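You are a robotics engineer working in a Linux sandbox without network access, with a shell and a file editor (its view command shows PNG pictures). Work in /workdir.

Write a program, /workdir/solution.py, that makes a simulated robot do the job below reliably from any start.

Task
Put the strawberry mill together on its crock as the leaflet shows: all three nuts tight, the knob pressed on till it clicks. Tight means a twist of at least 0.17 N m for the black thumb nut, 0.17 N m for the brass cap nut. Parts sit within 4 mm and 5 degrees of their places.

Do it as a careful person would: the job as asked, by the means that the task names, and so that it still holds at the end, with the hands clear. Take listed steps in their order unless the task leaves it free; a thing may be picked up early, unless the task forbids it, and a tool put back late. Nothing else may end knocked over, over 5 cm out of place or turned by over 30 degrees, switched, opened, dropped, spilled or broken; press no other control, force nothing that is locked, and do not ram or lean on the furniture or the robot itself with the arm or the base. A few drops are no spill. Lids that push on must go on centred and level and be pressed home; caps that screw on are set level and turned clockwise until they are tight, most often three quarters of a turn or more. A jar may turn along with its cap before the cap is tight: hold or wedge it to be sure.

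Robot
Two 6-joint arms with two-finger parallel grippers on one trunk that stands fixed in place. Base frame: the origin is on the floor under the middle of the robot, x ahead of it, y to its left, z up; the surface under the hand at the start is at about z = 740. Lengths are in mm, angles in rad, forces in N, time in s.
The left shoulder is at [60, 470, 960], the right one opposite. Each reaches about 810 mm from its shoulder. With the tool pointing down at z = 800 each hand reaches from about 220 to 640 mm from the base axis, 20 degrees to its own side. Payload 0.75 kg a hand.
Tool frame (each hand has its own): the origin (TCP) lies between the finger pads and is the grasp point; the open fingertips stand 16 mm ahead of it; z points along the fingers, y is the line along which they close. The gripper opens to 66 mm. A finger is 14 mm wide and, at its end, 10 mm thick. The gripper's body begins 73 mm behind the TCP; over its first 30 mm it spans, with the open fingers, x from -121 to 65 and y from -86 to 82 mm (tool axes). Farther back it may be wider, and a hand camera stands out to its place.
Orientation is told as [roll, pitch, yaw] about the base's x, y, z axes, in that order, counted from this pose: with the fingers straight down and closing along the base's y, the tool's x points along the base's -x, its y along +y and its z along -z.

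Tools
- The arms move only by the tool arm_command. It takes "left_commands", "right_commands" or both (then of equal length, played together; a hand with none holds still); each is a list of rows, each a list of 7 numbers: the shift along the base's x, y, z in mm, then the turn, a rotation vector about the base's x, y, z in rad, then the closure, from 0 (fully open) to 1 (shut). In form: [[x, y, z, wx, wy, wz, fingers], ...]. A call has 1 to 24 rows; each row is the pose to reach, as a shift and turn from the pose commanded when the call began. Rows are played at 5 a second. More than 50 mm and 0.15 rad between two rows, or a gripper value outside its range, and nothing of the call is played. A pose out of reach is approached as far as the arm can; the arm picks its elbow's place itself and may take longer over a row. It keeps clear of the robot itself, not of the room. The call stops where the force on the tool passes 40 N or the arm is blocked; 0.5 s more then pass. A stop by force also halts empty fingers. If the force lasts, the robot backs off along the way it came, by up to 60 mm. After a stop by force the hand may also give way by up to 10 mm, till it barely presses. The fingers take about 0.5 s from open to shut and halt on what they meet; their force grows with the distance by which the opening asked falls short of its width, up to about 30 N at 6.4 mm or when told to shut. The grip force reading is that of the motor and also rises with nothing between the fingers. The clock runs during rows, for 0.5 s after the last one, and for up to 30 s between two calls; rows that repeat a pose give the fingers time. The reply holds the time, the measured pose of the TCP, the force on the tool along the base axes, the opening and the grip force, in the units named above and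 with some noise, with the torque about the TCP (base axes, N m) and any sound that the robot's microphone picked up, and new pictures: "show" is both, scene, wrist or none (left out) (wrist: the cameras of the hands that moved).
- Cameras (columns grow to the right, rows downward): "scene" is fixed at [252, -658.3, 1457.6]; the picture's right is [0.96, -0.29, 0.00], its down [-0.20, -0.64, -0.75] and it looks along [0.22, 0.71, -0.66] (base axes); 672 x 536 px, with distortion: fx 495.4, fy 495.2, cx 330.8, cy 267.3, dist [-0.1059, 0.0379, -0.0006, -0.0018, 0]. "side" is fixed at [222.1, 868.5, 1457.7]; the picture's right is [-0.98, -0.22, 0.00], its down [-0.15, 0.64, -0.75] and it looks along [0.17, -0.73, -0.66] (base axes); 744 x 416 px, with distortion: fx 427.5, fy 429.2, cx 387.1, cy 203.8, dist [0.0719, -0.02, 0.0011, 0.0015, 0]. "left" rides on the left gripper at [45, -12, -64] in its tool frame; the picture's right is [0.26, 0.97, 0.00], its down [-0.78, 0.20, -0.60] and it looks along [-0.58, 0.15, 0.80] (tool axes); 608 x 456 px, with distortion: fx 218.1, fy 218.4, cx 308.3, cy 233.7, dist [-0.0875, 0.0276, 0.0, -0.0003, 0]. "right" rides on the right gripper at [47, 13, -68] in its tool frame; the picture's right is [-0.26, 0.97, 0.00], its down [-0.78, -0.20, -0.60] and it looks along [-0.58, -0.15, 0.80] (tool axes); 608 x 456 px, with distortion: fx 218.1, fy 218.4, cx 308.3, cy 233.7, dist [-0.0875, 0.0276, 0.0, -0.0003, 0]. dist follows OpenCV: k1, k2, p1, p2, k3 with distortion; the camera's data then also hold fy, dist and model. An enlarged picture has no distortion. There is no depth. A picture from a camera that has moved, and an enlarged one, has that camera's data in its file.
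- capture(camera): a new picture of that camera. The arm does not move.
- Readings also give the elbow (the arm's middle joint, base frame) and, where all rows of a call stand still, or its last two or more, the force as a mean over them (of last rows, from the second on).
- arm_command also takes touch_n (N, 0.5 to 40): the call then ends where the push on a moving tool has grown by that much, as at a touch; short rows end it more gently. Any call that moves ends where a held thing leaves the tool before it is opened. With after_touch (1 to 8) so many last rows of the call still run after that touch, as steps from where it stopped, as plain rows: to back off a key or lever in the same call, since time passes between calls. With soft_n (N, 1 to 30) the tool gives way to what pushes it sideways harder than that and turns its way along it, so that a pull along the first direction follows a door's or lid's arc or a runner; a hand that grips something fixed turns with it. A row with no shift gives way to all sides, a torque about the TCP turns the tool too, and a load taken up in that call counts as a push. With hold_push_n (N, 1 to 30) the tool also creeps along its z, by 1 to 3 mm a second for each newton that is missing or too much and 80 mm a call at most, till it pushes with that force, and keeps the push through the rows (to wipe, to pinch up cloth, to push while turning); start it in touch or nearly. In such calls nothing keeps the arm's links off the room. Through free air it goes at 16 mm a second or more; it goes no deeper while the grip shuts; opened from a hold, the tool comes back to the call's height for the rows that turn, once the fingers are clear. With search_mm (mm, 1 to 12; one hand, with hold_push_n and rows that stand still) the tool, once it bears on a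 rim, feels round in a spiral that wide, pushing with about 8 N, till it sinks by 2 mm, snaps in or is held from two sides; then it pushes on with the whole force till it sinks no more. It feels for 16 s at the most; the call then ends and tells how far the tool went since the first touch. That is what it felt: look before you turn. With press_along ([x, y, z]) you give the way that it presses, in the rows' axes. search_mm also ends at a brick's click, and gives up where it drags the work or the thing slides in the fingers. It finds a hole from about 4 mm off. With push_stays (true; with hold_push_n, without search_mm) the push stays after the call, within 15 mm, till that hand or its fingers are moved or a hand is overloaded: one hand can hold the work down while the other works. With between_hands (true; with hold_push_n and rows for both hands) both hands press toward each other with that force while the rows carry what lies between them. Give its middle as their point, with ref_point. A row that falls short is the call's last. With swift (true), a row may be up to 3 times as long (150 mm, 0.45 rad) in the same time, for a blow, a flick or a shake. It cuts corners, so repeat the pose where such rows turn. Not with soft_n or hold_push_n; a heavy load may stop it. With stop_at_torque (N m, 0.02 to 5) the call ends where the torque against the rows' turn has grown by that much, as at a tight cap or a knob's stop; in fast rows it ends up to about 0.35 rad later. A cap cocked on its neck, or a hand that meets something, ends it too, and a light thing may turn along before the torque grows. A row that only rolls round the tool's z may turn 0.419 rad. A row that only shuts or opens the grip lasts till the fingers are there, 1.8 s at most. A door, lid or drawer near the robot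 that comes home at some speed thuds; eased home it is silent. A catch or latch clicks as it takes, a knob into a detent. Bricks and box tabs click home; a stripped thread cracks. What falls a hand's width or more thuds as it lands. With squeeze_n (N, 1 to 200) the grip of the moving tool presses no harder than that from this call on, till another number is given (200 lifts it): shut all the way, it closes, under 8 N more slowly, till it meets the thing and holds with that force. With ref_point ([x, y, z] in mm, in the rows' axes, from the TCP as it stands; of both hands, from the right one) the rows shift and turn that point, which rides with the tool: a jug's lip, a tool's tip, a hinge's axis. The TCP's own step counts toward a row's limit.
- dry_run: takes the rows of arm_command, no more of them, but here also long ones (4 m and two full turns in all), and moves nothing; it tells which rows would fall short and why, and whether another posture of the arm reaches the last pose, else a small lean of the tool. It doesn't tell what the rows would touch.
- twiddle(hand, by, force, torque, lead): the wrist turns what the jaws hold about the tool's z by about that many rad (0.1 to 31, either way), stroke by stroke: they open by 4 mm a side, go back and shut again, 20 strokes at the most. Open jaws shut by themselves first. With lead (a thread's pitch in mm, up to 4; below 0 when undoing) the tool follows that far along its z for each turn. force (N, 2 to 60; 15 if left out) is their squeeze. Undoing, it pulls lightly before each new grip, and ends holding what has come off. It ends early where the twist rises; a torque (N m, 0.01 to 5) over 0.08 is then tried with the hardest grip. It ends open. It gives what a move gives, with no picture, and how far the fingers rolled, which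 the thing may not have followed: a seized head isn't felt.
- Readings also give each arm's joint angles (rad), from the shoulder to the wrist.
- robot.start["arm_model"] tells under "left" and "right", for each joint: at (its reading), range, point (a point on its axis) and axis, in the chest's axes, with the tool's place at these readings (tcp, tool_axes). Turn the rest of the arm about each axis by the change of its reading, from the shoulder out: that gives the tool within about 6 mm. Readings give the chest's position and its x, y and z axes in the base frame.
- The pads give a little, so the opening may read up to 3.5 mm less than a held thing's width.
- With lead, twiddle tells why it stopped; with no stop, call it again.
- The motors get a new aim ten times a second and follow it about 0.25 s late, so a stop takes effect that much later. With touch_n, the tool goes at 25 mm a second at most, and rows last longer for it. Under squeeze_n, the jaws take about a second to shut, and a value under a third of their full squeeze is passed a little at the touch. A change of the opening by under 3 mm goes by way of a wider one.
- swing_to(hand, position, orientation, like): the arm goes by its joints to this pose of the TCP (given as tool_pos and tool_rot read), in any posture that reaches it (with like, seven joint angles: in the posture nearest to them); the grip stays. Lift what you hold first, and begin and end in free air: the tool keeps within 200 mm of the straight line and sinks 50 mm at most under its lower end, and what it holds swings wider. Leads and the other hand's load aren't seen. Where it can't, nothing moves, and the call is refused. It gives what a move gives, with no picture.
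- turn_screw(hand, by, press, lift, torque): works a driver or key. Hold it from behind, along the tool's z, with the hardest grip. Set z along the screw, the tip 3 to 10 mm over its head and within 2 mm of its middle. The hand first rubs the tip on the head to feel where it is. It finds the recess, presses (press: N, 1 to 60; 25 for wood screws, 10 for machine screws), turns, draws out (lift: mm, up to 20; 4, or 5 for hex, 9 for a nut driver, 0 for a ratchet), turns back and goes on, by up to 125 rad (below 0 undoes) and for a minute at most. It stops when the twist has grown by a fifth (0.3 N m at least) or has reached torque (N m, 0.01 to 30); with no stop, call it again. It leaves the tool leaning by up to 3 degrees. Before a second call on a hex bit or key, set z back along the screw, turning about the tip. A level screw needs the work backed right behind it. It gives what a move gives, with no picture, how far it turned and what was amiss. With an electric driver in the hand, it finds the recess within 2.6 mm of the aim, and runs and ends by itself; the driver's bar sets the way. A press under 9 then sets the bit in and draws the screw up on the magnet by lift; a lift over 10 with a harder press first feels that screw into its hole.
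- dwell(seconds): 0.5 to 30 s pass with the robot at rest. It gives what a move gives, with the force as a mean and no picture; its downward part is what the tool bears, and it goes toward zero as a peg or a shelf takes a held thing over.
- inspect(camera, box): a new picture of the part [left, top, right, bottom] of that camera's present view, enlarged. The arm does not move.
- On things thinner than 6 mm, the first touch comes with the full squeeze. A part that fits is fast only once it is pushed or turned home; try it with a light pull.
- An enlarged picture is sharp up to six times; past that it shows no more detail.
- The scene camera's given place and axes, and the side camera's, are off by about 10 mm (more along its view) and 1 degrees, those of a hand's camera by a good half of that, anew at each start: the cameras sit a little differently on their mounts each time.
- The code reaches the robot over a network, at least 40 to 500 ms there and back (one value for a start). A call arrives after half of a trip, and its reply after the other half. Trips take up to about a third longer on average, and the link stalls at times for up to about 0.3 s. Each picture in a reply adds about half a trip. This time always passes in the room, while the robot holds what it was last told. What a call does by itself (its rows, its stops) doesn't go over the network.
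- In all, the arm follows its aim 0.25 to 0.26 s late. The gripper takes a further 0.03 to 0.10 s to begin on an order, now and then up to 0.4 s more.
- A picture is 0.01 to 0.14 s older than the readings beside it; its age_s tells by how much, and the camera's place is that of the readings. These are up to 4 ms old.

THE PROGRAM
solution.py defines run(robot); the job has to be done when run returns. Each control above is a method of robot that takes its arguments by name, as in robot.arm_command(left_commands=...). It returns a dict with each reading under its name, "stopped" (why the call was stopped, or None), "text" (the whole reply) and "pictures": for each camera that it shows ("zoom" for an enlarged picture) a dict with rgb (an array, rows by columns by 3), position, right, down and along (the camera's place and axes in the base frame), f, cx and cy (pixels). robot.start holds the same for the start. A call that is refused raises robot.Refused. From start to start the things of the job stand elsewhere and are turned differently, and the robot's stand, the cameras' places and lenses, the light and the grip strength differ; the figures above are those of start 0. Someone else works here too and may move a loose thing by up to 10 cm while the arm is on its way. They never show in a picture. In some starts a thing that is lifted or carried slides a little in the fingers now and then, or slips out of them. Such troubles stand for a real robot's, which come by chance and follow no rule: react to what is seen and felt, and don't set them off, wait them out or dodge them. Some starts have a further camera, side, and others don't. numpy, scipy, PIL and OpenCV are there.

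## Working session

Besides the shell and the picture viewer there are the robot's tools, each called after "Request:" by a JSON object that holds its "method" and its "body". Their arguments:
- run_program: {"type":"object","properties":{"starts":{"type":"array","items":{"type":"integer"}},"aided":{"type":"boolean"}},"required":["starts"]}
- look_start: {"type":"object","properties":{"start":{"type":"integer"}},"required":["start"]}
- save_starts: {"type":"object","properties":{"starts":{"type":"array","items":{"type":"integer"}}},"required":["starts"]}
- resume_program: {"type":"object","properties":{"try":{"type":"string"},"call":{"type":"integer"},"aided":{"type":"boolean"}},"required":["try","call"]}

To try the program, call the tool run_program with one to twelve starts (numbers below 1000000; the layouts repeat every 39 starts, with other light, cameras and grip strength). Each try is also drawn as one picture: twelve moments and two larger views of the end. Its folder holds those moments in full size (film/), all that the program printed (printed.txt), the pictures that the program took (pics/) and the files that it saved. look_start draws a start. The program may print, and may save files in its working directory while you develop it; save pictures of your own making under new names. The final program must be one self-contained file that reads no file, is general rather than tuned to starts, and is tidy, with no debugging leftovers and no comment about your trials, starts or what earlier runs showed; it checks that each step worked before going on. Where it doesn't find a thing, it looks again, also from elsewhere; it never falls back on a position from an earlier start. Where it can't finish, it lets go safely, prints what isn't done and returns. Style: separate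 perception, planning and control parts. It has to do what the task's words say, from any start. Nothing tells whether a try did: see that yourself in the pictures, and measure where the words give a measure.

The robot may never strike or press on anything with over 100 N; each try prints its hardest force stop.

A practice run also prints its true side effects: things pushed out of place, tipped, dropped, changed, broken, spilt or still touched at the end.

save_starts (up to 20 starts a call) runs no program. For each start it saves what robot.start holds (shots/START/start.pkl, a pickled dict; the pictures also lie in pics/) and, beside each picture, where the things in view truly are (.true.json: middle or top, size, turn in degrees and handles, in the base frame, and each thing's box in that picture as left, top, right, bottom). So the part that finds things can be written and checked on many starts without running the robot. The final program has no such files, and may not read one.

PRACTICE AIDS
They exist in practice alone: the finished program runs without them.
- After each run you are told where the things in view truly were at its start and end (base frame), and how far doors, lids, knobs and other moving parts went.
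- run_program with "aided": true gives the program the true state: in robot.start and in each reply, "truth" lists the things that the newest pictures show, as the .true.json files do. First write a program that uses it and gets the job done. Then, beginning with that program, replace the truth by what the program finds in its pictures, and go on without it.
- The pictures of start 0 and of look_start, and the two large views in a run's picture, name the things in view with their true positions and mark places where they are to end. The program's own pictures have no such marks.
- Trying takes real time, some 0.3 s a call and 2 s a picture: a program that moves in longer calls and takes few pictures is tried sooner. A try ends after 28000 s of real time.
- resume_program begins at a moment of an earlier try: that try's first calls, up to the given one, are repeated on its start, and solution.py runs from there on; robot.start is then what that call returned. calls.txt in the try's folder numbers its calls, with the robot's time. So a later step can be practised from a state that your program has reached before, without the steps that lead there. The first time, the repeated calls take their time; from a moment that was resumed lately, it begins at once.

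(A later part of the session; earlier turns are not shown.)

```bash
cd /workdir && cat dev/harness.py && ls runs/*/*kno* 2>/dev/null | tail -40; cat dev/ce1.py; sed -n 130,190p src/15_parts.py; grep -n "STUD_X =\|CRANK_ARM =\|^TIP\|^FAST\|^SLOW\|FULL_GAP =" src/*.py
```

```text
import pickle, traceback, os, sys, time
np.set_printoptions(linewidth=200,suppress=True,precision=2)
NAMES={'stoneware crock':'crock','mill hopper':'hopper','sieve disc':'sieve','mill paddle':'paddle','red bridge bar':'bar','mill crank':'crank','black thumb nut':'nut','brass cap nut':'cap','red crank knob':'knob','yellow hopper tray':'left tray','yellow crank tray':'right tray','mill leaflet':'leaflet'}
SIX=np.array([1,1,1,57.3,57.3,57.3])
def true_frame(t):
    F=standing(t['centre'][0],t['centre'][1],t['foot_top_z'][0],t['yaw']*DEG)
    if 'tray' in t['name']: return F@standing(0,0,0,np.pi/2)
    if 'leaflet' in t['name']: return F@standing(0,0,0,np.pi/2)@pose([-96,0,0])
    return F@pose([-26.7,0,0]) if t['name']=='mill crank' else F
LOG=open('log.txt','w')
def log(*a): print(f'[{REC.count()}]',*[(round(x,2) if isinstance(x,float) else x) for x in a],file=LOG,flush=True)
class Recorder:
    def __init__(s,robot,offset=0):
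        s._r=robot; s.start=robot.start; s.Refused=robot.Refused; s.log=[('start',{},s._strip(robot.start))]; s.offset=offset; s.truth=robot.start.get('truth',[])
    def count(s): return s.offset+len(s.log)-1
    def _strip(s,r):
        r=dict(r); r['pictures']={k:{a:b for a,b in p.items() if a!='rgb'} for k,p in r.get('pictures',{}).items()}
        return r
    def __getattr__(s,name):
        def f(**k):
            r=getattr(s._r,name)(**k); s.log.append((name,k,s._strip(r)))
            if r.get('truth'): s.truth=r['truth']
            if r.get('stopped'): log('STOPPED',name,r['stopped'])
            for l in r['text'].split('\n'):
                if 'sound' in l or 'heard' in l or 'click' in l or 'thud' in l: log('SOUND',l)
            return r
        return f
    def save(s): pickle.dump(s.log,open('rec.pkl','wb'))
def overlay(pic,bodies=(),blockers=(),text=''):
    im=(255*(pic.rgb[:,:,::-1]/255.)**0.75).astype(np.uint8)
    if len(bodies):
        P=visible_edges(pic,bodies,blockers,300)[:,:3]
        for u,v in np.round(pic.project(P)).astype(int): im[min(v,im.shape[0]-1),max(u-1,0):u+1]=(0,255,0)
    cv2.putText(im,text,(3,14),0,.5,(0,0,0),3); cv2.putText(im,text,(3,14),0,.5,(255,255,255),1)
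    return im
def shape_name(shape):
    return next((n for n,s in SHAPES.items() if s is shape),None) or ('finger',next(k for k,s in FINGERS.items() if s is shape))
_locate=locate
def locate(picture,bodies,blockers,doubt,**k):
    t=time.process_time(); fit=_locate(picture,bodies,blockers,doubt); names='+'.join(shape_name(b.shape) for b in bodies)
    d=difference(np.eye(4),fit.move,bodies[0].middle)*SIX
    log('locate',names,fit.score,fit.count,d.round(1),time.process_time()-t)
    tag=f'fit{REC.count():04d}_{names}'
    while os.path.exists(tag+'.jpg'): tag+='_'
    cv2.imwrite(tag+'.jpg',overlay(picture,[b.moved(fit.move) for b in bodies],blockers,f'{REC.count()} {names} {fit.score:.2f} {fit.count}'),[1,92])
    pickle.dump(dict(pic={k:v for k,v in vars(picture).items() if k not in('_tones','rgb')},png=cv2.imencode('.png',picture.rgb)[1].tobytes(),bodies=[(shape_name(b.shape),b.frame) for b in bodies],blockers=[(shape_name(b.shape),b.frame) for b in blockers],doubt=vars(doubt),move=fit.move,score=fit.score),open(tag+'.pkl','wb'))
    return fit
def snapshot(job,tag):
    if tag=='map': log('world',{n:b.frame[:3,3].round().tolist() for n,b in job.world.things.items()})
    plain=lambda o,skip:{k:v for k,v in vars(o).items() if k not in skip}
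    pickle.dump(dict(call=REC.count(),start=FIRST,readings={k:v for k,v in job.link.readings.items() if k!='pictures'},
        job=plain(job,('link','arms','world','planner','pictures','latest')),
        world=plain(job.world,('things',)),things={n:b.frame for n,b in job.world.things.items()},
        arms=[(plain(a,('link','chain','calibration','lens','friction')),plain(a.calibration,('chain',))) for a in job.arms],friction=[vars(a.friction) for a in job.arms]),open(f'ck_{tag}.pkl','wb'))
    log('checkpoint',tag,'t',job.link.readings.get('time'),'cpu',round(time.process_time()),'MB',__import__('resource').getrusage(0).ru_maxrss//1024,time.strftime('%H:%M'))
def resumed(robot): return len(robot.start.get('pictures',()))<3
def begin(robot,cls,resume=None):
    global REC,FIRST
    if resume is None and resumed(robot):
        import glob
        found=[]
        for f in sorted(glob.glob('/workdir/runs/*/ck_*.pkl'))[::-1]:
            if f.split('/')[3]<'041': break
            r=pickle.load(open(f,'rb'))['readings']
            found.append((round(sum(norm(np.subtract(r[k],robot.start[k])) for k in('left_tool_pos','right_tool_pos','left_finger_gap','right_finger_gap')),0),-os.path.getmtime(f),f))
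        d,_,f=min(found); resume=f.split('/')[3],f.split('ck_')[1][:-4]; print('resumed',resume,d)
    if resume is None:
        REC=Recorder(robot); FIRST={k:v for k,v in robot.start.items() if k!='pictures'}; FIRST['pictures']={k:{**p,'rgb':np.zeros_like(p['rgb'][:,:,:1])} for k,p in robot.start['pictures'].items() if k in('left','right')}
        return cls(REC)
    ck=pickle.load(open(f'/workdir/runs/{resume[0]}/ck_{resume[1]}.pkl','rb')); FIRST=ck['start']
    REC=Recorder(robot,ck['call']); now=robot.start; REC.start=FIRST; job=cls(REC)
    job.link.readings.update(ck['readings']); job.link.readings.update(now)
    vars(job).update(ck['job']); vars(job.world).update(ck['world'])
    for n,F in ck['things'].items(): job.world.put(n,F)
    for a,(d,c) in zip(job.arms,ck['arms']): vars(a).update(d); vars(a.calibration).update(c); a.take_readings()
    for a,f in zip(job.arms,ck.get('friction',())): vars(a.friction).update(f)
    return job
def truths(name=None):
    return [(NAMES[t['name']],t['centre'],t.get('yaw'),t.get('tilt'),t.get('foot_top_z')) for t in REC.truth if t['name'] in NAMES and (name is None or NAMES[t['name']] in name)]
def side_shot(camera='scene',point=None,half=60):
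    """a zoomed picture from a fixed camera, for the developer's eyes"""
    d=json.load(open(f'/workdir/start0/pics/000_{camera}.json')); d['rgb']=np.zeros((9,9,3)); px=Picture(d).project(np.array(point,float))
    r=REC.inspect(camera=camera,box=[int(px[0]-half),int(px[1]-half*.75),int(px[0]+half),int(px[1]+half*.75)])
    cv2.imwrite(f'fit{REC.count():04d}_{camera}.jpg',overlay(Picture(r['pictures']['zoom']),text=str(REC.count())))
def err(A,seat):
    F=A.tool@A.grip; return (difference(seat,F,seat[:3,3])*SIX).round(1)
MOVES=open('moves.txt','w'); _follow=Arm.follow
def follow(self,waypoints,**k):
    q=self.joints; l=self.friction.lead.copy(); r=_follow(self,waypoints,**k); f=lambda v:' '.join(f'{x*1000:6.1f}' for x in v)
    print(REC.count(),self.side[0],'F' if k.get('free',True) else 'c',len(waypoints),'want',f(waypoints[-1]-q),'| miss',f(self.joints-waypoints[-1]),'| lead',f(self.friction.lead),'| band',f(self.friction.band),file=MOVES,flush=True); return r
Arm.follow=follow
import json
def run(robot):
    try: main(robot)
    except Exception: print(REC.count(),traceback.format_exc().strip().split('\n')[-1][:200]); log(traceback.format_exc())
    finally: REC.save()
runs/056_start31/fit0991_knob.jpg
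runs/056_start31/fit0991_knob.pkl
runs/056_start37/ck_kno.pkl
runs/056_start37/fit0066_knob.jpg
runs/056_start37/fit0066_knob.pkl
runs/056_start37/fit0945_knob.jpg
runs/056_start37/fit0945_knob.pkl
runs/056_start37/fit0947_knob.jpg
runs/056_start37/fit0947_knob.pkl
runs/056_start37/fit0954_knob.jpg
runs/056_start37/fit0954_knob.pkl
runs/056_start37/fit0957_knob.jpg
runs/056_start37/fit0957_knob.pkl
runs/056_start37/fit0968_knob.jpg
runs/056_start37/fit0968_knob.pkl
runs/056_start37/fit0971_knob.jpg
runs/056_start37/fit0971_knob.pkl
runs/056_start37/fit0976_knob.jpg
runs/056_start37/fit0976_knob.pkl
runs/056_start37/fit0978_knob.jpg
runs/056_start37/fit0978_knob.pkl
runs/056_start37/fit0987_knob.jpg
runs/056_start37/fit0987_knob.pkl
runs/056_start37/fit0992_knob.jpg
runs/056_start37/fit0992_knob.pkl
runs/056_start38/ck_kno.pkl
runs/056_start38/fit0067_knob.jpg
runs/056_start38/fit0067_knob.pkl
runs/056_start38/fit0899_knob.jpg
runs/056_start38/fit0899_knob.pkl
runs/056_start38/fit0901_knob.jpg
runs/056_start38/fit0901_knob.pkl
runs/056_start38/fit0905_knob.jpg
runs/056_start38/fit0905_knob.pkl
runs/056_start38/fit0908_knob.jpg
runs/056_start38/fit0908_knob.pkl
runs/056_start38/fit0917_knob.jpg
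runs/056_start38/fit0917_knob.pkl
runs/056_start38/fit0921_knob.jpg
runs/056_start38/fit0921_knob.pkl
exec(open('/workdir/dev/off.py').read())
import re
def loadfit(f):
    D=pickle.load(open(f,'rb')); p=Picture.__new__(Picture); vars(p).update(D['pic']); p._tones={}
    p.rgb=cv2.imdecode(np.frombuffer(D['png'],np.uint8),1)
    mk=lambda L:[Body(FINGERS[n[1]] if isinstance(n,tuple) else SHAPES[n],F) for n,F in L]
    return p,mk(D['bodies']),mk(D['blockers']),D
if __name__=='__main__':
  ims=[]
  for run in sorted(glob.glob('/workdir/runs/04[15]_*')):
    txt=open(run+'/log.txt').read(); m=re.search(r'\[(\d+)\] checkpoint cap',txt)
    if not m: continue
    c=int(m[1]); fs=glob.glob(f'{run}/fit{c:04d}_hopper+bar.pkl')
    if not fs: continue
    p,bodies,blockers,D=loadfit(fs[0])
    R=pickle.load(open(run+'/rec.pkl','rb')); T={t['name']:t for t in R[c][2].get('truth',[])}
    C,H=T['stoneware crock'],T['mill hopper']; d=np.subtract(H['centre'],C['centre'])[:2]
    top=[b.moved(D['move']) for b in bodies]; blk=[b if b.shape in FINGERS.values() else b.moved(D['move']) for b in blockers if b.shape is not SHAPES['crock']]
    crock=Body(SHAPES['crock'],top[0].frame@pose((0,0,-60)))
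    fit=_locate(p,[crock],blk+top,Doubt(5,0.5,0.2*DEG,2*DEG))
    off=inverse(fit.move@crock.frame)@crock.frame
    at=np.array([0,0,105.]); o=carry(off,at)-at
    print(run[-11:],round(D['score'],2),round(fit.score,2),fit.count,o.round(1),'true',(d@crock.frame[:2,:2]).round(1))
    ims.append(cv2.resize(overlay(p,[crock.moved(fit.move)],blk+top,run[-11:]),(600,450)))
  cv2.imwrite('/workdir/view/a.png',np.vstack([np.hstack(ims[0:3]),np.hstack(ims[3:6])]))
        lying.pin(4.0, 8, 26, 1.7, 2.5, at=(CRANK_ARM, 0))
        s.overturned.append((np.array([0, side, abs(side) - 1]), lying))
    return s


def peg_shape(radius, height, chamfer):
    s = Shape(0.25)
    s.pin(radius, 0, height, chamfer)
    return s


def tray_shape(depth, rests):
    """A tray, with x along its long side; rests holds the wooden pieces on it as (outline, height)."""
    s = Shape(3.0, 2 * np.pi)
    x, y = TRAY_HALF
    s.prism(rectangle(-x, x, -y, y), 0, TRAY_FLOOR)
    for k in (1, -1):
        s.prism(rectangle(k * (x - RIM), k * x, -y, y), 0, depth)
        s.prism(rectangle(-x, x, k * (y - RIM), k * y), 0, depth)
    for corners, height in rests:
        s.prism(corners, 0, height)
    return s


def leaflet_shape():
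    """The board that leans back; the origin is the middle of its foot."""
    s = Shape(3.0, 2 * np.pi)
    s.hull([(x, y, z) for x, z in ((0, 0), (195, 0), (195, 268), (0, 6)) for y in (-215, 215)])
    return s


def finger_shape(side):
    """One finger of the shut gripper, in the tool's frame; side is the sign of its y."""
    front, rear, outer = (8.35, 0, 16), (-1.55, 0, 16), (8.35, 1.6, 16)
    front_root, rear_root, outer_root = (18.3, 5.3, -35), (-22.4, 5.75, -45), (18.7, 23.9, -35)
    mirror = np.array([1, side, 1.0])
    s = Shape(0.8)
    s.path(np.array([front, rear]) * mirror, weight=3)
    for a, b, share in ((rear, rear_root, 0.7), (outer, outer_root, 0.6)):
        s.path(np.array([a, a + share * np.subtract(b, a)]) * mirror)
    s.hull(np.array([front, rear, outer, (-1.55, 1.6, 16), front_root, rear_root, outer_root, (-22.4, 26, -45),
                     (21, 7, -44), (21, 26, -44), (18, 7, -60), (18, 26, -60), (-22, 7, -60), (-22, 26, -60)]) * mirror)
    return s


STUD_X = 86.0
CRANK_ARM = 56.0
TRAY_HALF, TRAY_FLOOR, RIM = np.array([160.0, 120.0]), 4.0, 5.0
SHAPES = dict(crock=crock_shape(), hopper=hopper_shape(), sieve=sieve_shape(), paddle=paddle_shape(),
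              bar=bar_shape(), nut=nut_shape(), crank=crank_shape(),
              cap=drum_shape(11.5, 17, WARM), knob=drum_shape(11, 34, RED))
SHAPES.update({'left tray': tray_shape(18, [(rectangle(-90, -80, -65, -55), 20)]),
               'right tray': tray_shape(16, [(rectangle(x - 6, x + 6, 0, 100), 16) for x in (-50, 50)]
                                        + [(rectangle(x - 6, x + 6, -85, -35), 16) for x in (65, 95)]),
               'leaflet': leaflet_shape(), 'second nut': SHAPES['nut']})
SHAPES.update({'stud': peg_shape(3, 8.2, 0.9), 'thread': peg_shape(2.85, 7.4, 0.8), 'sieve pin': peg_shape(6, 18, 1.8)})
FINGERS = {side: finger_shape(side) for side in (1, -1)}


def fingers_at(tool, gap):
    return [Body(shape, tool @ pose((0, side * gap / 2, 0))) for side, shape in FINGERS.items()]
src/15_parts.py:175:STUD_X = 86.0
src/15_parts.py:176:CRANK_ARM = 56.0
src/40_plan.py:7:TIP = 16.0              # how far the fingertips stand ahead of the TCP
src/40_plan.py:9:FULL_GAP = 66.0
src/50_arm.py:14:FAST, SLOW = dict(step=120, sweep=0.4, swift=True), dict(step=18, sweep=0.06)     # paces at which the hand rolls
```

```bash
cd /workdir && sed -n 10,261p src/50_arm.py
```

```text
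STIFFNESS = np.array([43, 265, 227, 10.4, 37, 10.4])        # of the joints, N m per rad
DROOP = np.array([0, 22, 11, 0, 0, 0]) * 1e-3               # how far each joint hangs below its aim
LEAST_STEP = np.array([0.3, 1.5, 1.5, 0.6, 0.3, 0.8]) * 1e-3
FAST, SLOW = dict(step=120, sweep=0.4, swift=True), dict(step=18, sweep=0.06)     # paces at which the hand rolls
TOUCH = 13.0            # an upward force that the joints' friction does not explain
BEARING = 4.0           # the least upward force that is read when a lowered part has come to rest


class Friction:
    """How far each joint's aim must lead for it to move, learnt by a Kalman filter as the arm moves."""
    USUAL = np.array([4.5, 13, 5, 2.5, 1.5, 4.5]) * 1e-3
    SCATTER = np.array([0.8, 3, 4, 1, 4, 1]) * 1e-3

    def __init__(self):
        self.band = self.USUAL.copy()
        self.lead = np.zeros(6)
        self.doubt = np.array([np.diag([0.01, band / 3]) ** 2 for band in self.band])

    def forget(self):
        self.lead = np.zeros(6)
        self.doubt[:, 0, 0] += 0.02 ** 2

    def learn(self, last_leg, travel):
        """Take in a move through free air."""
        self.doubt[:, 0, 0] += (0.1 * self.SCATTER + 8 * travel * self.SCATTER) ** 2
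        self.doubt[:, 1, 1] += (0.02 * self.band) ** 2
        for k in range(6):
            slid = abs(last_leg[k]) > 1.5 * self.SCATTER[k]
            if slid or abs(self.lead[k]) > self.band[k]:
                way = np.array([1, np.sign(last_leg[k] if slid else self.lead[k])])
                gain = self.doubt[k] @ way / (way @ self.doubt[k] @ way + self.SCATTER[k] ** 2)
                offset, wider = gain * (self.lead[k] - way[1] * self.band[k])
                self.lead[k] -= offset
                self.band[k] = np.clip(self.band[k] + wider, 0.4 * self.USUAL[k], 2.2 * self.USUAL[k])
                self.doubt[k] -= np.outer(gain, way @ self.doubt[k])


class Link:
    """The robot, and its latest readings."""

    def __init__(self, robot):
        self.robot = robot
        self.readings = dict(robot.start)
        self.clicked = False    # whether a catch was heard since this was last cleared

    def call(self, control, **arguments):
        try:
            reply = getattr(self.robot, control)(**arguments)
        except self.robot.Refused as refusal:
            raise Setback(f'the robot refused a move ({refusal})') from refusal
        self.readings.update(reply)
        heard = str(reply.get('heard'))
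        self.clicked = self.clicked or 'click' in heard or 'snap' in heard
        return reply


class Arm:
    """One arm, moved joint by joint so that friction and softness are allowed for."""

    def __init__(self, link, side):
        self.link, self.side = link, side
        start = link.robot.start
        chest = pose(start['chest position'], Rotation.from_matrix(np.transpose(start['chest axes'])).as_matrix())
        self.chain = Chain(start['arm_model'][side], chest)
        self.calibration = Calibration(self.chain)
        self.lens = Picture(start['pictures'][side])
        self.calibration.note_mount(self.read_tool, self.lens.told)
        self.shoulder = self.chain.shoulder
        self.friction = Friction()
        self.idle_torques = [0.11]          # what rolling the open hand has taken, in N m
        self.closure = 0.0
        self.clear_view = None              # the pixels that the open fingers leave free
        self.held, self.grip = None, None   # the part in the fingers, and its pose in the tool's frame
        self.joints = self.reading('joint angles')[self.chain.used]
        self.take_readings()

    def reading(self, name):
        return np.array(self.link.readings[f'{self.side}_{name}'])

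    @property
    def read_tool(self):
        rotation = Rotation.from_euler('xyz', self.reading('tool_rot')).as_matrix()
        return pose(self.reading('tool_pos'), rotation @ FINGERS_DOWN)

    @property
    def tool(self):
        return self.calibration.tool(self.joints)

    @property
    def gap(self):
        return float(self.reading('finger_gap'))

    @property
    def load(self):
        """The pose of the held part."""
        return self.tool @ self.grip

    @property
    def roll(self):
        """The last joint's angle, counted anticlockwise as the hand's camera sees it."""
        return float(self.chain.roll_sign * self.joints[5])

    @property
    def twist(self):
        """The clockwise torque that the upright hand gives beyond its wrist's friction, in N m."""
        return float(self.reading('ft_torque')[2] - np.median(self.idle_torques))

    def take_readings(self, read_tool=None):
        coarse = self.reading('joint angles')[self.chain.used]
        exact = self.chain.solve(self.read_tool if read_tool is None else read_tool, coarse)
        joints = coarse if exact is None else exact
        self.friction.lead = self.friction.lead + self.joints - joints
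        self.joints = joints

    def lens_at(self, tool):
        """The hand's camera at a pose of the tool, to tell what it would see."""
        self.lens.frame = tool @ self.calibration.mount
        return self.lens

    def photograph(self, points=None):
        """A picture from the hand's camera, enlarged to some points if they are given."""
        if points is None:
            picture = Picture(self.link.call('capture', camera=self.side)['pictures'][self.side])
        else:
            size = np.array([self.lens.width, self.lens.height])
            pixels = np.clip(self.lens_at(self.tool).project(points), 0, size)
            half = np.maximum(np.ptp(pixels, axis=0) / 2 + 6, size / 12)
            middle = np.clip((pixels.min(0) + pixels.max(0)) / 2, size / 12, size - size / 12)
            box = [int(v) for v in np.r_[np.maximum(middle - half, 0), np.minimum(middle + half, size)]]
            picture = Picture(self.link.call('inspect', camera=self.side, box=box)['pictures']['zoom'])
        self.calibration.note_mount(self.read_tool, picture.told)
        self.take_readings(picture.told @ inverse(self.calibration.told_mount))
        picture.side, picture.joints, picture.frame = self.side, self.joints, self.tool @ self.calibration.mount
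        return picture

    def send(self, changes, free=True, step=40.0, sweep=0.135, **options):
        """Change the joints' aims by each of the given amounts in turn; True unless the robot stopped.

        A row moves the tool by step mm and turns it by sweep at the most, and the motion starts and ends gently.
        """
        start, before = self.joints - DROOP + self.friction.lead, self.joints
        corners = start + np.vstack([np.zeros(6), changes])
        path = np.vstack([corners[:1]] + [np.linspace(a, b, int(np.abs(a - b).max() / 0.05) + 2)[1:]
                                          for a, b in zip(corners, corners[1:])])
        frames = [self.chain.forward(joints)[0] for joints in path]
        legs = [difference(a, b, a[:3, 3]) for a, b in zip(frames, frames[1:])]
        covered = np.cumsum([0] + [max(norm(d[:3]), norm(d[3:]) * step / sweep, 1e-6) for d in legs])
        marks = [0.0]
        while marks[-1] < covered[-1]:
            marks.append(marks[-1] + min(step, 10 + 0.8 * marks[-1], 1.5 + 0.55 * (covered[-1] - marks[-1])))
        aims = [self.chain.forward(interpolated(mark, covered, path))[0] for mark in marks]
        for first in range(0, len(aims) - 1, 24):
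            base = aims[first]
            rows = [[*map(float, difference(base, aim, base[:3, 3])), self.closure]
                    for aim in aims[first + 1:first + 25]]
            reply = self.link.call('arm_command', **{f'{self.side}_commands': rows}, **options)
            if reply['stopped']:
                break
        self.take_readings()
        moved = self.joints - before
        self.friction.lead = self.friction.lead + changes[-1]
        if reply['stopped']:
            self.friction.forget()
            if self.held and 'left the tool' in reply['stopped']:
                raise Setback(f'the {self.held} slipped out of the fingers')
        elif free:
            last_leg = moved if len(changes) == 1 else moved - changes[-2] + np.sign(moved) * self.friction.band
            self.friction.learn(last_leg, np.abs(moved[:5]).max())
        return not reply['stopped']

    def follow(self, waypoints, force=None, **options):
        """Go through some joint readings, with the aims leading by the friction's band and by a force at the end."""
        changes, last = [], self.joints
        for joints in waypoints:
            effort = np.zeros(6) if force is None or joints is not waypoints[-1] else self.lead_for(force)
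            way = joints - last + effort
            lead = np.sign(way) * self.friction.band * (np.abs(way) > LEAST_STEP)
            changes.append(joints - self.joints + effort + lead - self.friction.lead)
            last = joints
        return self.send(changes, **options)

    def line(self, goal, start=None):
        """Joint readings along the straight way to a tool pose, or None."""
        tool, joints = (self.tool, self.joints) if start is None else (start, self.calibration.joints_for(start))
        waypoints = []
        way = difference(tool, goal, tool[:3, 3])
        count = int(max(norm(way[:3]) / 30, norm(way[3:]) / 0.12)) + 1
        for k in range(count):
            joints = self.calibration.joints_for(move_about(tool[:3, 3], way * (k + 1) / count) @ tool, joints)
            if joints is None or not self.chain.allows(joints):
                return None
            waypoints.append(joints)
        return waypoints

    def glide(self, goal, **options):
        waypoints = self.line(goal)
        return waypoints is not None and self.follow(waypoints, **options)

    def settle(self, goal, point=(0, 0, 12.0), within=0.4, height=1.5, tries=8):
        """Bring the tool to a pose, and a point that rides with it very near its place.

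        The big joints stick, so the wrist alone makes up the last millimetres.
        """
        for _ in range(tries):
            tool = self.tool
            centre = carry(tool, point)
            error = difference(tool, goal, centre)
            if norm(carry(goal, WRIST)[:2] - carry(tool, WRIST)[:2]) > 2.5 + within or abs(error[2]) > height:
                if not self.glide(goal, step=15) or self.reading('contact_force')[2] > TOUCH:
                    raise Setback('the hand cannot get to its place')
            elif norm(error[:2]) > within or abs(error[5]) > 0.2 * DEG + within / 100:
                weights = np.array([1, 1, 0.2, 10, 10, 100])
                jacobian = self.chain.jacobian(self.joints, centre)[:, 3:] * weights[:, None]
                change = np.linalg.solve(jacobian.T @ jacobian + 10 ** 2 * np.eye(3), jacobian.T @ (error * weights))
                self.follow([self.joints + np.r_[0, 0, 0, change]])
            else:
                return True
        return False

    def lead_for(self, force):
        """How far the aims must run ahead of the joints for the tool to push with a force."""
        return self.chain.jacobian(self.joints, self.tool[:3, 3])[:3].T @ force / 1000 / STIFFNESS

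    def ease(self):
        """Stop pushing on whatever the tool touches."""
        return self.follow([self.joints], free=False, step=10)

    def roll_by(self, angle, **options):
        """Turn the last joint's aim alone; whatever push the other joints give stays."""
        done = self.send([np.eye(6)[5] * self.chain.roll_sign * angle], free=False, **options)
        if done and self.closure < 1 and abs(angle) > 1:
            self.idle_torques.append(abs(self.reading('ft_torque')[2]))
        return done

    def roll_to(self, angle, **options):
        return self.roll_by(angle - self.roll - self.chain.roll_sign * self.friction.lead[5], **options)

    def swing(self, joints):
        """Let the robot take the arm to some joint readings, even through the straight wrist."""
        tool, like = self.chain.forward(joints)[0], self.reading('joint angles')
        like[self.chain.used] = joints
        angles = Rotation.from_matrix(tool[:3, :3] @ FINGERS_DOWN).as_euler('xyz')
        reply = self.link.call('swing_to', hand=self.side, position=tool[:3, 3].tolist(), orientation=angles.tolist(),
                               like=like.tolist())
        self.take_readings()
        self.friction.forget()
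        return not reply['stopped']

    def set_gap(self, gap, **options):
        self.closure = float(np.clip(1 - gap / FULL_GAP, 0, 1))
        self.send([np.zeros(6)], free=False, **options)
```

```bash
cd /workdir && sed -n 20,298p src/60_skills.py
```

```text
    """The line along which a part comes down to a place."""
    return seat[:3, 2] if tilt_of(seat) < 10 * DEG else UP


class Workshop:
    """The two arms in their world, and the skills that all steps share."""

    def __init__(self, robot):
        self.link = Link(robot)
        self.arms = [Arm(self.link, side) for side in ('left', 'right')]
        self.world = World()
        self.planner = Planner(self.world, self.arms)
        self.mill = ['crock']   # the parts that have been put together
        self.missing = {}       # parts that are not where they were, with the last place at which they were seen
        self.latest = None      # the last part that a hand went for, and the station

    def other(self, arm):
        return self.arms[arm is self.arms[0]]

    def travel(self, arm, goal):
        if arm.shoulder[1] * (goal[1, 3] - arm.shoulder[1] / 2) < 0:
            self.park(self.other(arm))
        legs = self.planner.route(arm, goal)
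        if legs is None:
            raise Setback('there is no free way for the hand')
        for waypoints in legs:
            if not arm.follow(waypoints):
                raise Setback('the hand met something on its way')

    def park(self, arm):
        outward = 0.1 * np.sign(arm.shoulder[1])
        rest = pose(arm.shoulder + 260 * heading(outward) + 50 * UP, pointing(outward, 0.1))
        if arm.joints[4] < 0:
            joints = arm.calibration.joints_for(rest)
            arm.follow([joints * (1, 1, 1, 0, 0, 0) - (0, 0, 0, 0, 0.4, 0)])
            arm.swing(joints)
        if norm(arm.tool[:3, 3] - rest[:3, 3]) > 40:
            self.travel(arm, rest)

    def sight(self, arm, bodies, doubt, blockers=(), picture=None):
        """Take a close picture of some bodies and find them in it."""
        if picture is None:
            points = np.vstack([carry(b.frame, b.shape.edges[::5, :3]) for b in bodies])
            if doubt.yaw > 1 and bodies[0].shape.period:
                middle = bodies[0].middle if doubt.pivot is None else doubt.pivot
                points = np.vstack([(points - middle) @ about_z(k) + middle for k in range(6)])
            ways = np.vstack([np.eye(3), -np.eye(3)]) * doubt.shift
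            picture = arm.photograph(np.vstack([points + way for way in ways]))
        fit = locate(picture, bodies, fingers_at(arm.tool, arm.gap) + list(blockers), doubt)
        fit.picture = picture
        return fit

    def in_view(self, arm, *without):
        """What may hide something from an arm's camera, apart from its fingers."""
        held = [Body(SHAPES[arm.held], arm.load)] if arm.held else []
        return held + [body for name, body in self.world.things.items() if name in self.mill and name not in without]

    def lose(self, name, trouble='is not where it was'):
        """Give up the step, and have the part looked for anew."""
        self.missing[name] = self.world.frame(name)[:3, 3]
        raise Setback(f'the {name} {trouble}')

    def mill_in_view(self, arm):
        """The mill's large parts, which tell its pose, and what may hide them."""
        names = [name for name in self.mill if name in ('hopper', 'bar')] or ['crock']
        return [self.world.things[name] for name in names], self.in_view(arm, *names)

    def look_at_mill(self, arm, doubt):
        """Bring the mill's pose up to date, from aside if a held part is in the way."""
        if arm.held:
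            bodies, blockers = self.mill_in_view(arm)
            arm.glide(self.planner.vantage(arm, bodies, blockers[1:]), step=20)
        bodies, blockers = self.mill_in_view(arm)
        fit = self.sight(arm, bodies, doubt, blockers)
        # Behind a held part too little shows of the ears to tell a wrong turn from the right one by a small lead.
        lead = 0.1 if arm.held else 0.0
        if fit.score + lead < GOOD_FIT:
            wide = self.sight(arm, bodies, Doubt(25, 8, 1.5 * DEG, 20 * DEG), blockers)
            fit = wide if wide.score > fit.score + lead else fit
        if fit.score < POOR_FIT:
            self.lose('crock')
        self.world.move(self.mill, fit.move)

    def glance_at_mill(self, arm):
        """Correct the mill's place by what little of it shows from here."""
        bodies, blockers = self.mill_in_view(arm)
        fit = self.sight(arm, bodies, Doubt(3, 2, 0.7 * DEG, 0.1 * DEG), blockers)
        if fit.score > POOR_FIT + 0.05 and fit.count > 100:
            self.world.move(self.mill, fit.move)

    def approach(self, name, grasp, station):
        """Bring the fingers to their place at a part, steering by pictures."""
        arm, self.latest = station.arm, (name, station)
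        self.park(self.other(arm))
        arm.set_gap(station.opening)
        self.travel(arm, station.above)
        for doubt, back in ((Doubt(14, 7, 3 * DEG, 6 * DEG), 14), (Doubt(4, 3, 1.5 * DEG, 2 * DEG), 0)):
            if name in self.mill:
                self.look_at_mill(arm, doubt)
            else:
                part = self.world.things[name]
                fit = self.sight(arm, [part], doubt, self.in_view(arm))
                as_expected = norm(carry(fit.move, part.middle) - part.middle) < 4 and norm(turn_of(fit.move)) < 4 * DEG
                if fit.score < (POOR_FIT - 0.06 if as_expected else GOOD_FIT - 0.07 if back else POOR_FIT):
                    self.lose(name)
                self.world.put(name, levelled(name, fit.move @ self.world.frame(name)))
                if norm(carry(fit.move, part.middle) - part.middle) > 9:
                    self.latest = None
                    raise Setback(f'the {name} has been moved')
            goal = self.world.frame(name) @ grasp.tool @ pose((0, 0, -back))
            arm.settle(goal, within=1.5 if back else 0.8, height=3 if back else 1.0)
            log('at', back, (difference(arm.tool, goal, goal[:3, 3]) * SIX).round(1))  #dev
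        if norm(carry(arm.tool, (0, 0, 12)) - carry(goal, (0, 0, 12))) > 3:
            raise Setback(f'the fingers do not get to the {name}')

    def close_in(self, name, grasp, station):
        """Shut the fingers on a part."""
        arm = station.arm
        self.approach(name, grasp, station)
        arm.set_gap(0)
        log('shut', arm.gap, grasp.width)  #dev
        if not -4.5 < arm.gap - grasp.width < (2.0 if name == 'crock' else 1.0):
            arm.set_gap(station.opening)
            arm.glide(station.above, step=15)
            self.lose(name)

    def pick(self, transfer):
        arm, name = transfer.arm, transfer.name
        self.close_in(name, transfer.grasp, transfer.pick)
        arm.held, arm.grip = name, inverse(arm.tool) @ self.world.things.pop(name).frame
        arm.glide(shifted(arm.tool, 25 * UP), step=15)
        self.check_grip(arm, SLIDE)

    def check_grip(self, arm, doubt):
        """See how the held part sits in the fingers."""
        tool, held = arm.tool, Body(SHAPES[arm.held], arm.load)
        blockers = self.in_view(arm)[1:] if arm.held in ('sieve', 'paddle') else []
        if arm.gap > 2 and len(visible_edges(arm.lens_at(tool), [held], blockers + fingers_at(tool, arm.gap))) < 60:
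            return
        fit = self.sight(arm, [held], doubt, blockers)
        if fit.score < 0.4:
            # A part that is held by a pin swivels on it more readily than it tips.
            swivel = Doubt(8, 5, 8 * DEG, 50 * DEG, carry(tool, (0, 0, 10)))
            wide = self.sight(arm, [held], swivel if arm.gap < 9 else Doubt(15, 10, 20 * DEG, 8 * DEG), blockers)
            fit = wide if wide.score > max(fit.score + 0.05, POOR_FIT) else fit
        if fit.score < POOR_FIT - 0.04 or arm.gap < 2:
            raise Setback(f'the {arm.held} is not in the fingers')
        arm.grip = inverse(arm.tool) @ fit.move @ tool @ arm.grip
        log('grip', arm.gap, arm.grip[:3, 3], (arm.load[:2, 2] / DEG).round(1))  #dev

    def height(self, arm, seat):
        """How far the held part is above its seat."""
        return float((arm.load - seat)[:3, 3] @ way_up(seat))

    def hover(self, arm, seat, height, within):
        arm.settle(seat @ pose((0, 0, height)) @ inverse(arm.grip), arm.grip[:3, 3], within)
        log('hover', err(arm, seat))  #dev

    def lower(self, arm, seat, force=3.0, step=5.0, depth=6.0):
        """Lower the held part towards its seat till it rests on something; give its height."""
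        push = 0.0
        while True:
            before = self.height(arm, seat)
            goal = shifted(seat, (before - (1.5 if push else step)) * way_up(seat)) @ inverse(arm.grip)
            arm.glide(goal, step=8, free=False, force=-push * UP)
            height, felt = self.height(arm, seat), arm.reading('contact_force')[2]
            log('down', push, err(arm, seat), arm.reading('contact_force').round())  #dev
            if height < -depth or (height < 0 and felt > TOUCH):
                return height
            if before - height > step / 2:
                push = 0.0
            elif not push or before - height > 0.7:
                push = force
            elif felt > BEARING or push > force + 4:
                return height
            else:
                push += 2.5     # what halts the hand may be a sticking joint

    def set_down(self, arm, goal, opening):
        self.travel(arm, shifted(goal, SET_DOWN_RISE * UP) @ inverse(arm.grip))
        self.check_grip(arm, SLIDE)
        arm.glide(shifted(goal, 9 * UP) @ inverse(arm.grip), step=12)
        self.land(arm, goal, opening)

    def land(self, arm, goal, opening):
        """Lower the held part, and let it go once the table or a tray bears it."""
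        height = self.lower(arm, goal, 1.5, depth=12)
        if height > 10 or (height < -12 and arm.reading('contact_force')[2] < TOUCH):
            around = [(goal[:3, 3] + 30 * heading(k * np.pi / 4))[:2] for k in range(8)]
            self.world.clutter = np.vstack([self.world.clutter, goal[:2, 3], around])
            raise Setback(f'the {arm.held} finds no level place to stand on')
        self.release(arm, opening, self.world.grounded(arm.held, levelled(arm.held, arm.load)))

    def release(self, arm, opening, frame):
        arm.ease()
        self.world.put(arm.held, frame)
        arm.held = None
        arm.set_gap(opening)
        arm.glide(shifted(arm.tool, 12 * UP) @ pose((0, 0, -20)), step=15)

    def withdraw(self, arm):
        """Take a hand away from whatever it is near or grips."""
        arm.ease()
        if arm.closure == 1:
            arm.set_gap(arm.gap + 16)
        if arm.joints[4] < 0:
            for back in (100, 50):
                if arm.glide(shifted(arm.tool @ pose((0, 0, -back)), 0.4 * back * UP), step=20):
                    break
            self.park(arm)
        elif arm.tool[2, 3] < TABLE + 220:
            arm.glide(shifted(arm.tool, 15 * UP) @ pose((0, 0, -25)), step=15)

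    def put_away(self, arm):
        """Put a held part down in a free place, or note that it has left the fingers."""
        name = arm.held
        arm.set_gap(0)
        if arm.gap < 2:
            self.missing[name], arm.held = arm.load[:3, 3], None
            return
        arm.ease()
        arm.glide(shifted(arm.tool, 30 * UP), step=12)
        with contextlib.suppress(Setback):
            self.check_grip(arm, SLIDE)
        crock, doubt = self.world.frame('crock')[:3, 3], 100 * ('crock' in self.missing)
        goal, opening = self.planner.resting_place(arm, [crock + doubt * heading(k * np.pi / 4) for k in range(8)])
        self.travel(arm, shifted(goal, 35 * UP) @ inverse(arm.grip))
        self.land(arm, goal, opening)

    def shift(self, transfer):
        """Move a part to another place on the table."""
        log('shift', transfer.name, transfer.arm.side, transfer.cost, transfer.goal[:3, 3])  #dev
        self.pick(transfer)
        self.set_down(transfer.arm, transfer.goal, transfer.place.opening)

    def shove(self, arm, way, share, down=0.0):
        """Push a little harder each time till the tool has gone some share of a short, level way; give how it moved."""
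        start = arm.tool
        for push in (0.5, 1.5, 2.5, 3.5, 4.5, 6):
            arm.glide(shifted(start, way), force=push * unit(way) - down * UP, free=False, step=5)
            moved = (arm.tool - start)[:3, 3]
            log('slid', push, way.round(1), moved.round(1), arm.reading('contact_force').round())  #dev
            if moved @ unit(way) > share * norm(way):
                break
        arm.ease()
        return moved

    def nudge(self, plan):
        """Slide a part along with the shut fingertips pressed on its top."""
        arm, name = plan.arm, plan.name
        way = (plan.goal - self.world.frame(name))[:3, 3]
        log('nudge', name, arm.side, plan.cost, plan.grasp.lean / DEG, way)  #dev
        self.approach(name, plan.grasp, plan.pick)
        arm.glide(shifted(arm.tool, -2 * UP), force=-5 * UP, free=False, step=6)
        self.world.move([name], pose(self.shove(arm, way, 0.7, 5) * (0.7, 0.7, 0)))
        arm.glide(shifted(arm.tool, 15 * UP) @ pose((0, 0, -25)), step=15)
        fit = self.sight(arm, [self.world.things[name]], Doubt(16, 4, 2 * DEG))
        if fit.score < GOOD_FIT - 0.07:
            self.lose(name)
        self.world.put(name, levelled(name, fit.move @ self.world.frame(name)))

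    def drag(self, plan):
        """Drag the crock, with what is on it, by one of its ears."""
        arm = plan.arm
        self.close_in('crock', plan.grasp, plan.pick)
        start, hold = self.world.frame('crock'), arm.tool
        way = difference(start, plan.goal, start[:3, 3]) * (1, 1, 0, 0, 0, 1)
        count = int(max(norm(way[:2]) / 20, abs(way[5]) / 0.1)) + 1
        for share in [*np.linspace(0, 1, count + 1)[1:], 1, 1]:
            joints = arm.calibration.joints_for(move_about(start[:3, 3], share * way) @ hold, arm.joints)
            if joints is None or not arm.send([joints - arm.joints], free=False, step=10) or arm.gap < 35:
                break
            log('drag', share, (difference(arm.tool, move_about(start[:3, 3], share * way) @ hold, arm.tool[:3, 3]) * SIX).round(1), arm.gap)  #dev
        arm.ease()
        end = arm.tool @ inverse(hold) @ start
        self.world.move(self.mill, standing(*end[:2, 3], start[2, 3], yaw_of(end)) @ inverse(start))
        arm.set_gap(FULL_GAP)
        arm.glide(arm.tool @ pose((0, 0, -50)), step=20)
        self.look_at_mill(arm, Doubt(25, 5, 1.5 * DEG, 20 * DEG))
```

```bash
cd /workdir && sed -n 60,260p src/40_plan.py; sed -n 495,570p src/40_plan.py
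```

```text
        """The least room left around some points, each with a radius."""
        points, radii = cloud[:, :3], cloud[:, 3]
        low, high, least = points.min(0), points.max(0), min(most, np.min(points[:, 2] - radii) - TABLE)
        for body in self.others(*without):
            tree = body.shape.surface()
            centre = carry(body.frame, (tree.mins + tree.maxes) / 2)
            if norm(centre - np.clip(centre, low, high)) < norm(tree.maxes - tree.mins) / 2 + most + radii.max():
                least = min(least, np.min(body.distances(points, most + radii.max()) - radii))
        return least


def box_cloud(low, high, spacing):
    axes = [np.linspace(a, b, int((b - a) / spacing) + 2) for a, b in zip(low, high)]
    points = np.stack(np.meshgrid(*axes), -1).reshape(-1, 3)
    return points[np.any((points == low) | (points == high), axis=1)]


def with_radius(points, radius):
    return np.c_[points, np.broadcast_to(radius, len(points))]


def finger_cloud(side):
    """The room that a finger takes up.  Its end is blunter than it looks."""
    end, root = box_cloud((-FINGER_HALF, 0, -8), (FINGER_HALF, 10, TIP), 3), FINGERS[side].cloud(6.0)
    return np.vstack([with_radius(end * (1, side, 1), 0.0), with_radius(root[root[:, 2] <= -8], 2.0)])


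FINGER_CLOUDS = {side: finger_cloud(side) for side in FINGERS}
PALM_CLOUD = with_radius(np.vstack([box_cloud((-26, -86, -105), (26, 86, -73), 10),
                                    box_cloud((-121, -25, -115), (-26, 25, -73), 10),
                                    box_cloud((26, -32, -105), (65, 32, -66), 10),
                                    box_cloud((-32, -32, -230), (32, 32, -105), 16)]), 5.0)


def placed(frame, cloud):
    return np.c_[carry(frame, cloud[:, :3]), cloud[:, 3]]


def hand_cloud(gap):
    return np.vstack([PALM_CLOUD] + [cloud + (0, side * gap / 2, 0, 0) for side, cloud in FINGER_CLOUDS.items()])


def sweep_cloud(opening, width):
    """The open hand, and the room that its fingertips pass through as they shut on a part."""
    return np.vstack([hand_cloud(opening)] + [cloud[cloud[:, 2] > 6] + (0, side * gap / 2, 0, 0)
                                              for gap in np.arange(width + 5, opening - 2, 8)
                                              for side, cloud in FINGER_CLOUDS.items()])


def forearm_cloud(arm, joints):
    elbow, _, wrist = arm.chain.forward(joints)[2][2:5]
    return with_radius(wrist + np.outer(np.arange(0, 200, 25), unit(elbow - wrist)), 38.0)


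def part_cloud(name):
    shape = SHAPES[name]
    return with_radius(shape.cloud(max(3.0, 5 * shape.spacing)), 0.0)


def pointing(yaw, lean, sway=0.0):
    """The tool's axes when it leans out along a compass direction, its camera on the inner side."""
    return about_z(yaw) @ turn([sway, -lean, 0]) @ FINGERS_DOWN


class Grasp:
    """A way to hold a part: the tool's pose in the part's frame, and the part's width there."""

    def __init__(self, centre, yaw, lean, width, bite, cost=0.0, pad=2.5):
        axes = pointing(yaw, lean)
        lift = bite * (np.cos(lean) - 1) + (FINGER_HALF + 0.5) * abs(np.sin(lean)) - pad * np.sin(lean)
        self.tool = pose(np.array(centre) + max(lift, 0) * UP - axes @ (pad, 0, TIP - bite), axes)
        self.width, self.lean, self.cost = width, lean, cost + 2.0 * lean ** 2


def grasps_of(name):
    """The ways to hold a part that stands as it does in the mill."""
    around, both = np.arange(24) * 15 * DEG, (0, np.pi)
    leans = np.array([0, 12, 24, 35, 43, 50]) * DEG
    either = np.array([0, 12, 24, 35, 45, -12, -24]) * DEG
    if name == 'crock':
        return [Grasp((k * 91, 0, 102), yaw, lean, 43.8, 9) for k in (1, -1) for yaw in both for lean in either]
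    if name == 'hopper':
        return [Grasp((k * STUD_X, 0, 54.4), yaw + np.pi / 2, lean, 5.8, 5)
                for k in (1, -1) for yaw in both for lean in either]
    if name == 'bar':
        return [Grasp((x, 0, 3), yaw, lean, 26, bite, 0.1 / bite + abs(x) / 16)
                for x in (0, 24, -24, 70, -70) for yaw in both for lean in either for bite in (6, 2)]
    if name == 'crank':
        return ([Grasp((26, 0, 4.5), yaw, lean, 20.2, 3) for yaw in both for lean in either]
                + [Grasp((CRANK_ARM, 0, 17), yaw, lean, 8, 6, 2.5, 0) for yaw in around for lean in leans])
    height, width, bite = dict(sieve=(12, 11, 7), paddle=(42, 12, 10), nut=(9.5, 25, 4), cap=(11, 23, 5),
                               knob=(22, 22, 10))[name.split()[-1]]
    grasps = [Grasp((0, 0, height), yaw, lean, width, bite, pad=2.5 * np.sin(lean)) for yaw in around for lean in leans]
    if name == 'knob':
        # At full stretch the fingertips can still take it by its head.
        grasps += [Grasp((0, 0, 26), yaw, lean * DEG, width, 5, 1.0, 2.0) for yaw in around for lean in (50, 55, 60)]
    return grasps


def overturned_grasps(frame):
    """The ways to hold the crank from above when it lies on its side or upside down."""
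    grasps = [Grasp((CRANK_ARM, 0, 13.5), yaw * DEG, k * lean * DEG, 8, 4, pad=0)
              for yaw in range(0, 360, 15) for lean in (70, 80, 90, 100) for k in (1, -1)]
    for roll, centre, width in ((90, (26, -4, 4), 8), (-90, (26, 4, 4), 8), (180, (26, 0, -3.5), 20.2)):
        for yaw, lean in itertools.product((0, np.pi), (0, 12, 24, 35, 45, -12, -24)):
            grasps.append(Grasp(centre, yaw, lean * DEG, width, 4))
            grasps[-1].tool = rolled(np.eye(4), -roll * DEG) @ grasps[-1].tool
    for grasp in grasps:
        grasp.lean = np.pi - tilt_of(frame @ grasp.tool)
        grasp.cost = 2.0 * grasp.lean ** 2
    return [grasp for grasp in grasps if grasp.lean < 56 * DEG]


def rolled(frame, angle):
    return frame @ pose(rotation=turn([angle, 0, 0]))


CRANK_HOLD = Grasp((53, 0, 5.8), np.pi, 80 * DEG, 18.6, 6)


def strain(arm, joints):
    """How awkward a posture is."""
    wrist = carry(arm.chain.forward(joints)[0], WRIST)
    return (max(0.0, norm(wrist - arm.shoulder) - 540) ** 2 / 4000 + 0.5 * joints[3] ** 2
            + 0.05 * joints[5] ** 2 + 3 * max(0.0, 0.7 - abs(joints[4])) ** 2 + 12 * max(0.0, joints[1] - 1.1))


class Station:
    """A pose at which an arm can open or shut its fingers on a part."""

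    def __init__(self, arm, tool, above, opening, room, cost):
        self.arm, self.tool, self.above, self.opening = arm, tool, above, opening
        self.room, self.cost = room, cost   # room is what the fingers have to spare beside them


class Transfer:
    """A part's way in one hand from where it is to a goal."""

    def __init__(self, name, grasp, pick, place, goal):
        self.name, self.grasp, self.pick, self.place, self.goal = name, grasp, pick, place, goal
        self.arm, self.cost = pick.arm, grasp.cost + pick.cost + place.cost


def within_reach(arm, tool, allowance=10):
    return norm(carry(tool, WRIST) - arm.shoulder) < ARM_STRETCH + allowance


def leg(arm, start, end):
    """Joint waypoints from one posture to another.  As far as it can, the wrist keeps a held part level."""
    if not arm.held:
        return [end]
    plain = np.linspace(start, end, int(np.abs(end - start).max() / 0.15) + 2)
    tools = [arm.chain.forward(joints)[0] for joints in plain]
    ups = [tool[:3, :3] @ arm.grip[:3, 2] for tool in tools]
    fixes = [turn_of(turn_between(up, wanted)) for up, wanted in zip(ups, np.linspace(ups[0], ups[-1], len(ups)))]
    for share in (1, 0.8, 0.6, 0.4) if max(map(norm, fixes)) > 2 * DEG else ():
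        path = [start]
        for tool, fix, step in zip(tools[1:], fixes[1:], np.diff(plain, axis=0)):
            joints = arm.chain.solve(turned_about(tool, carry(tool, WRIST), turn(share * fix)), path[-1] + step)
            if (joints is None or joints[4] < 0.1 or not arm.chain.allows(joints)
                    or np.abs(joints - path[-1]).max() > 0.6):
                break
            path.append(joints)
        else:
            return path[1:]
    return [end]


class Planner:
    """Chooses grasps, places and ways through the room."""

    def __init__(self, world, arms):
        self.world, self.arms = world, arms
        self.shunned = []   # the parts' names and the stations at which picking them went wrong

    def station(self, arm, name, frame, grasp, rise=None, without=()):
        """Check a grasp on a part at frame.  The hand comes along its fingers, or straight down from rise."""
        frame = self.world.grounded(name, frame)
        tool = frame @ grasp.tool
        above = tool @ pose((0, 0, -HOVER)) if rise is None else shifted(tool, rise * UP)
        if rise is not None and not within_reach(arm, above, -5):
            return None
        postures = []
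        for stop in (tool, above, shifted(tool, 25 * UP)):
            postures.append(arm.calibration.joints_for(stop))
            if postures[-1] is None:
                return None
        if self.world.clearance(forearm_cloud(arm, postures[0]), [name]) < 5:
            return None
        best, part = None, Body(SHAPES[name], frame)
        for extra in (22, 14, 8, 5):
            opening = min(grasp.width + extra, FULL_GAP)
            hand, cloud = placed(tool, hand_cloud(opening)), placed(tool, sweep_cloud(opening, grasp.width))
            if (np.min(part.distances(hand[:, :3], 12) - hand[:, 3]) < 0.3
                    or self.world.clearance(cloud, [name, *without], 5) < 0.3
                    or self.world.clearance(placed(above, hand_cloud(opening)), [name, *without], 5) < 4):
                continue
            room = self.world.clearance(cloud + (0, 0, 5, 0), [name, *without], AMPLE_ROOM)
            crowding = 0.12 * (AMPLE_ROOM - room) ** 2
            if best is None or crowding + (4 / extra) ** 2 < best.cost:
                best = Station(arm, tool, above, opening, room, crowding + (4 / extra) ** 2)
            return None
        return standing(*grid[k], start[2, 3], yaws[j]), [name for name in small if blocking[name][k]]

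    def drag(self, goal, mill):
        """The hold that takes the crock farthest on its way to a pose, or None."""
        start = self.world.frame('crock')
        way, best = difference(start, goal, start[:3, 3]), None
        for arm, grasp in itertools.product(self.arms, grasps_of('crock')):
            pick = self.station(arm, 'crock', start, grasp, without=mill)
            for share in (1, 0.8, 0.6, 0.4) if pick else ():
                end = move_about(start[:3, 3], share * way) @ start
                place = self.station(arm, 'crock', end, grasp, without=mill)
                if place and arm.line(end @ grasp.tool, start @ grasp.tool):
                    plan = Transfer('crock', grasp, pick, place, end)
                    plan.cost += 8 * (1 - share) - unit(grasp.tool[:2, 3] @ start[:2, :2].T) @ way[:2] / 200
                    best = plan if best is None or plan.cost < best.cost else best
                    break
        return best

    def bar_hold(self):
        """The best grasp on the bar of the finished mill, with its station; or None."""
        grasps = [Grasp((x, 0, 3), yaw, lean * DEG, 26, 4)
                  for x in (36, -36) for yaw in (0, np.pi) for lean in (0, 12, 24)]
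        holds = [(grasp, self.station(arm, 'bar', self.world.frame('bar'), grasp))
                 for grasp in grasps for arm in self.arms]
        return min((hold for hold in holds if hold[1]), key=lambda hold: hold[0].cost + hold[1].cost, default=None)

    def crank_turn(self, arm, axis_frame):
        """The turn of the crank at which an arm can best hold it from the side."""
        shaft, bar = axis_frame[:3, 3], yaw_of(self.world.frame('bar'))
        towards = bearing(arm.shoulder - shaft)

        def cost(yaw):
            stops = [standing(*shaft, yaw) @ CRANK_HOLD.tool @ pose((0, 0, -back)) for back in (0, 100)]
            return (abs(wrap(yaw - towards)) + 4 * max(0.0, 55 * DEG - abs(wrap(yaw - bar, np.pi)))
                    + 10 * any(arm.calibration.joints_for(tool) is None for tool in stops))
        return min(towards + spaced(45 * DEG, 5 * DEG), key=cost)

    def route(self, arm, goal):
        """The legs of a way to a tool pose: up, across and down, no higher than need be.  None if there is none."""
        cloud = hand_cloud(arm.gap)
        if arm.held:
            cloud = np.vstack([cloud, placed(arm.grip, part_cloud(arm.held))])

        def room(joints):
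            hand = placed(arm.calibration.tool(joints), cloud)
            return self.world.clearance(np.vstack([hand, forearm_cloud(arm, joints)]), most=16)

        def passable(a, b, given, margin, growth):
            """Whether a leg keeps a margin; less will do near its ends, where only so much room is given."""
            span = difference(arm.calibration.tool(a), arm.calibration.tool(b), arm.calibration.tool(a)[:3, 3])
            length = norm(span[:3]) + 150 * np.abs(a - b).max()
            shares, path = np.linspace(0, 1, int(length / 18) + 2), np.array([a, *leg(arm, a, b)])
            for share in shares[np.argsort(np.abs(shares - 0.5))]:
                allowed = min(margin, given[0] + growth * share * length, given[1] + growth * (1 - share) * length)
                if room(interpolated(share, np.linspace(0, 1, len(path)), path)) < allowed - 1:
                    return False
            return True

        @functools.cache
        def raised(which, height, margin):
            """Joints over the start or the end; at full stretch the hand comes inward or leans out as it rises."""
            tool = arm.calibration.tool(ends[which])
            out = unit((tool[:3, 3] - arm.shoulder) * (1, 1, 0))
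            for inward, lean in ((0, 0), (20, 0), (40, 0), (0, 0.15), (70, 0), (0, 0.3)):
                joints = arm.calibration.joints_for(pose(tool[:3, 3] + height * UP - inward * out,
                                                         turn(lean * np.cross(out, UP)) @ tool[:3, :3]))
                if joints is not None and passable(ends[which], joints, (rooms[which], margin), margin, 0):
                    return joints
            return None

        ends = arm.joints, arm.calibration.joints_for(goal)
        if ends[1] is None:
            return None
        rooms = [room(joints) for joints in ends]
        heights = sorted(itertools.product((0, 25, 60, 100, 150, 200), repeat=2), key=sum)
```

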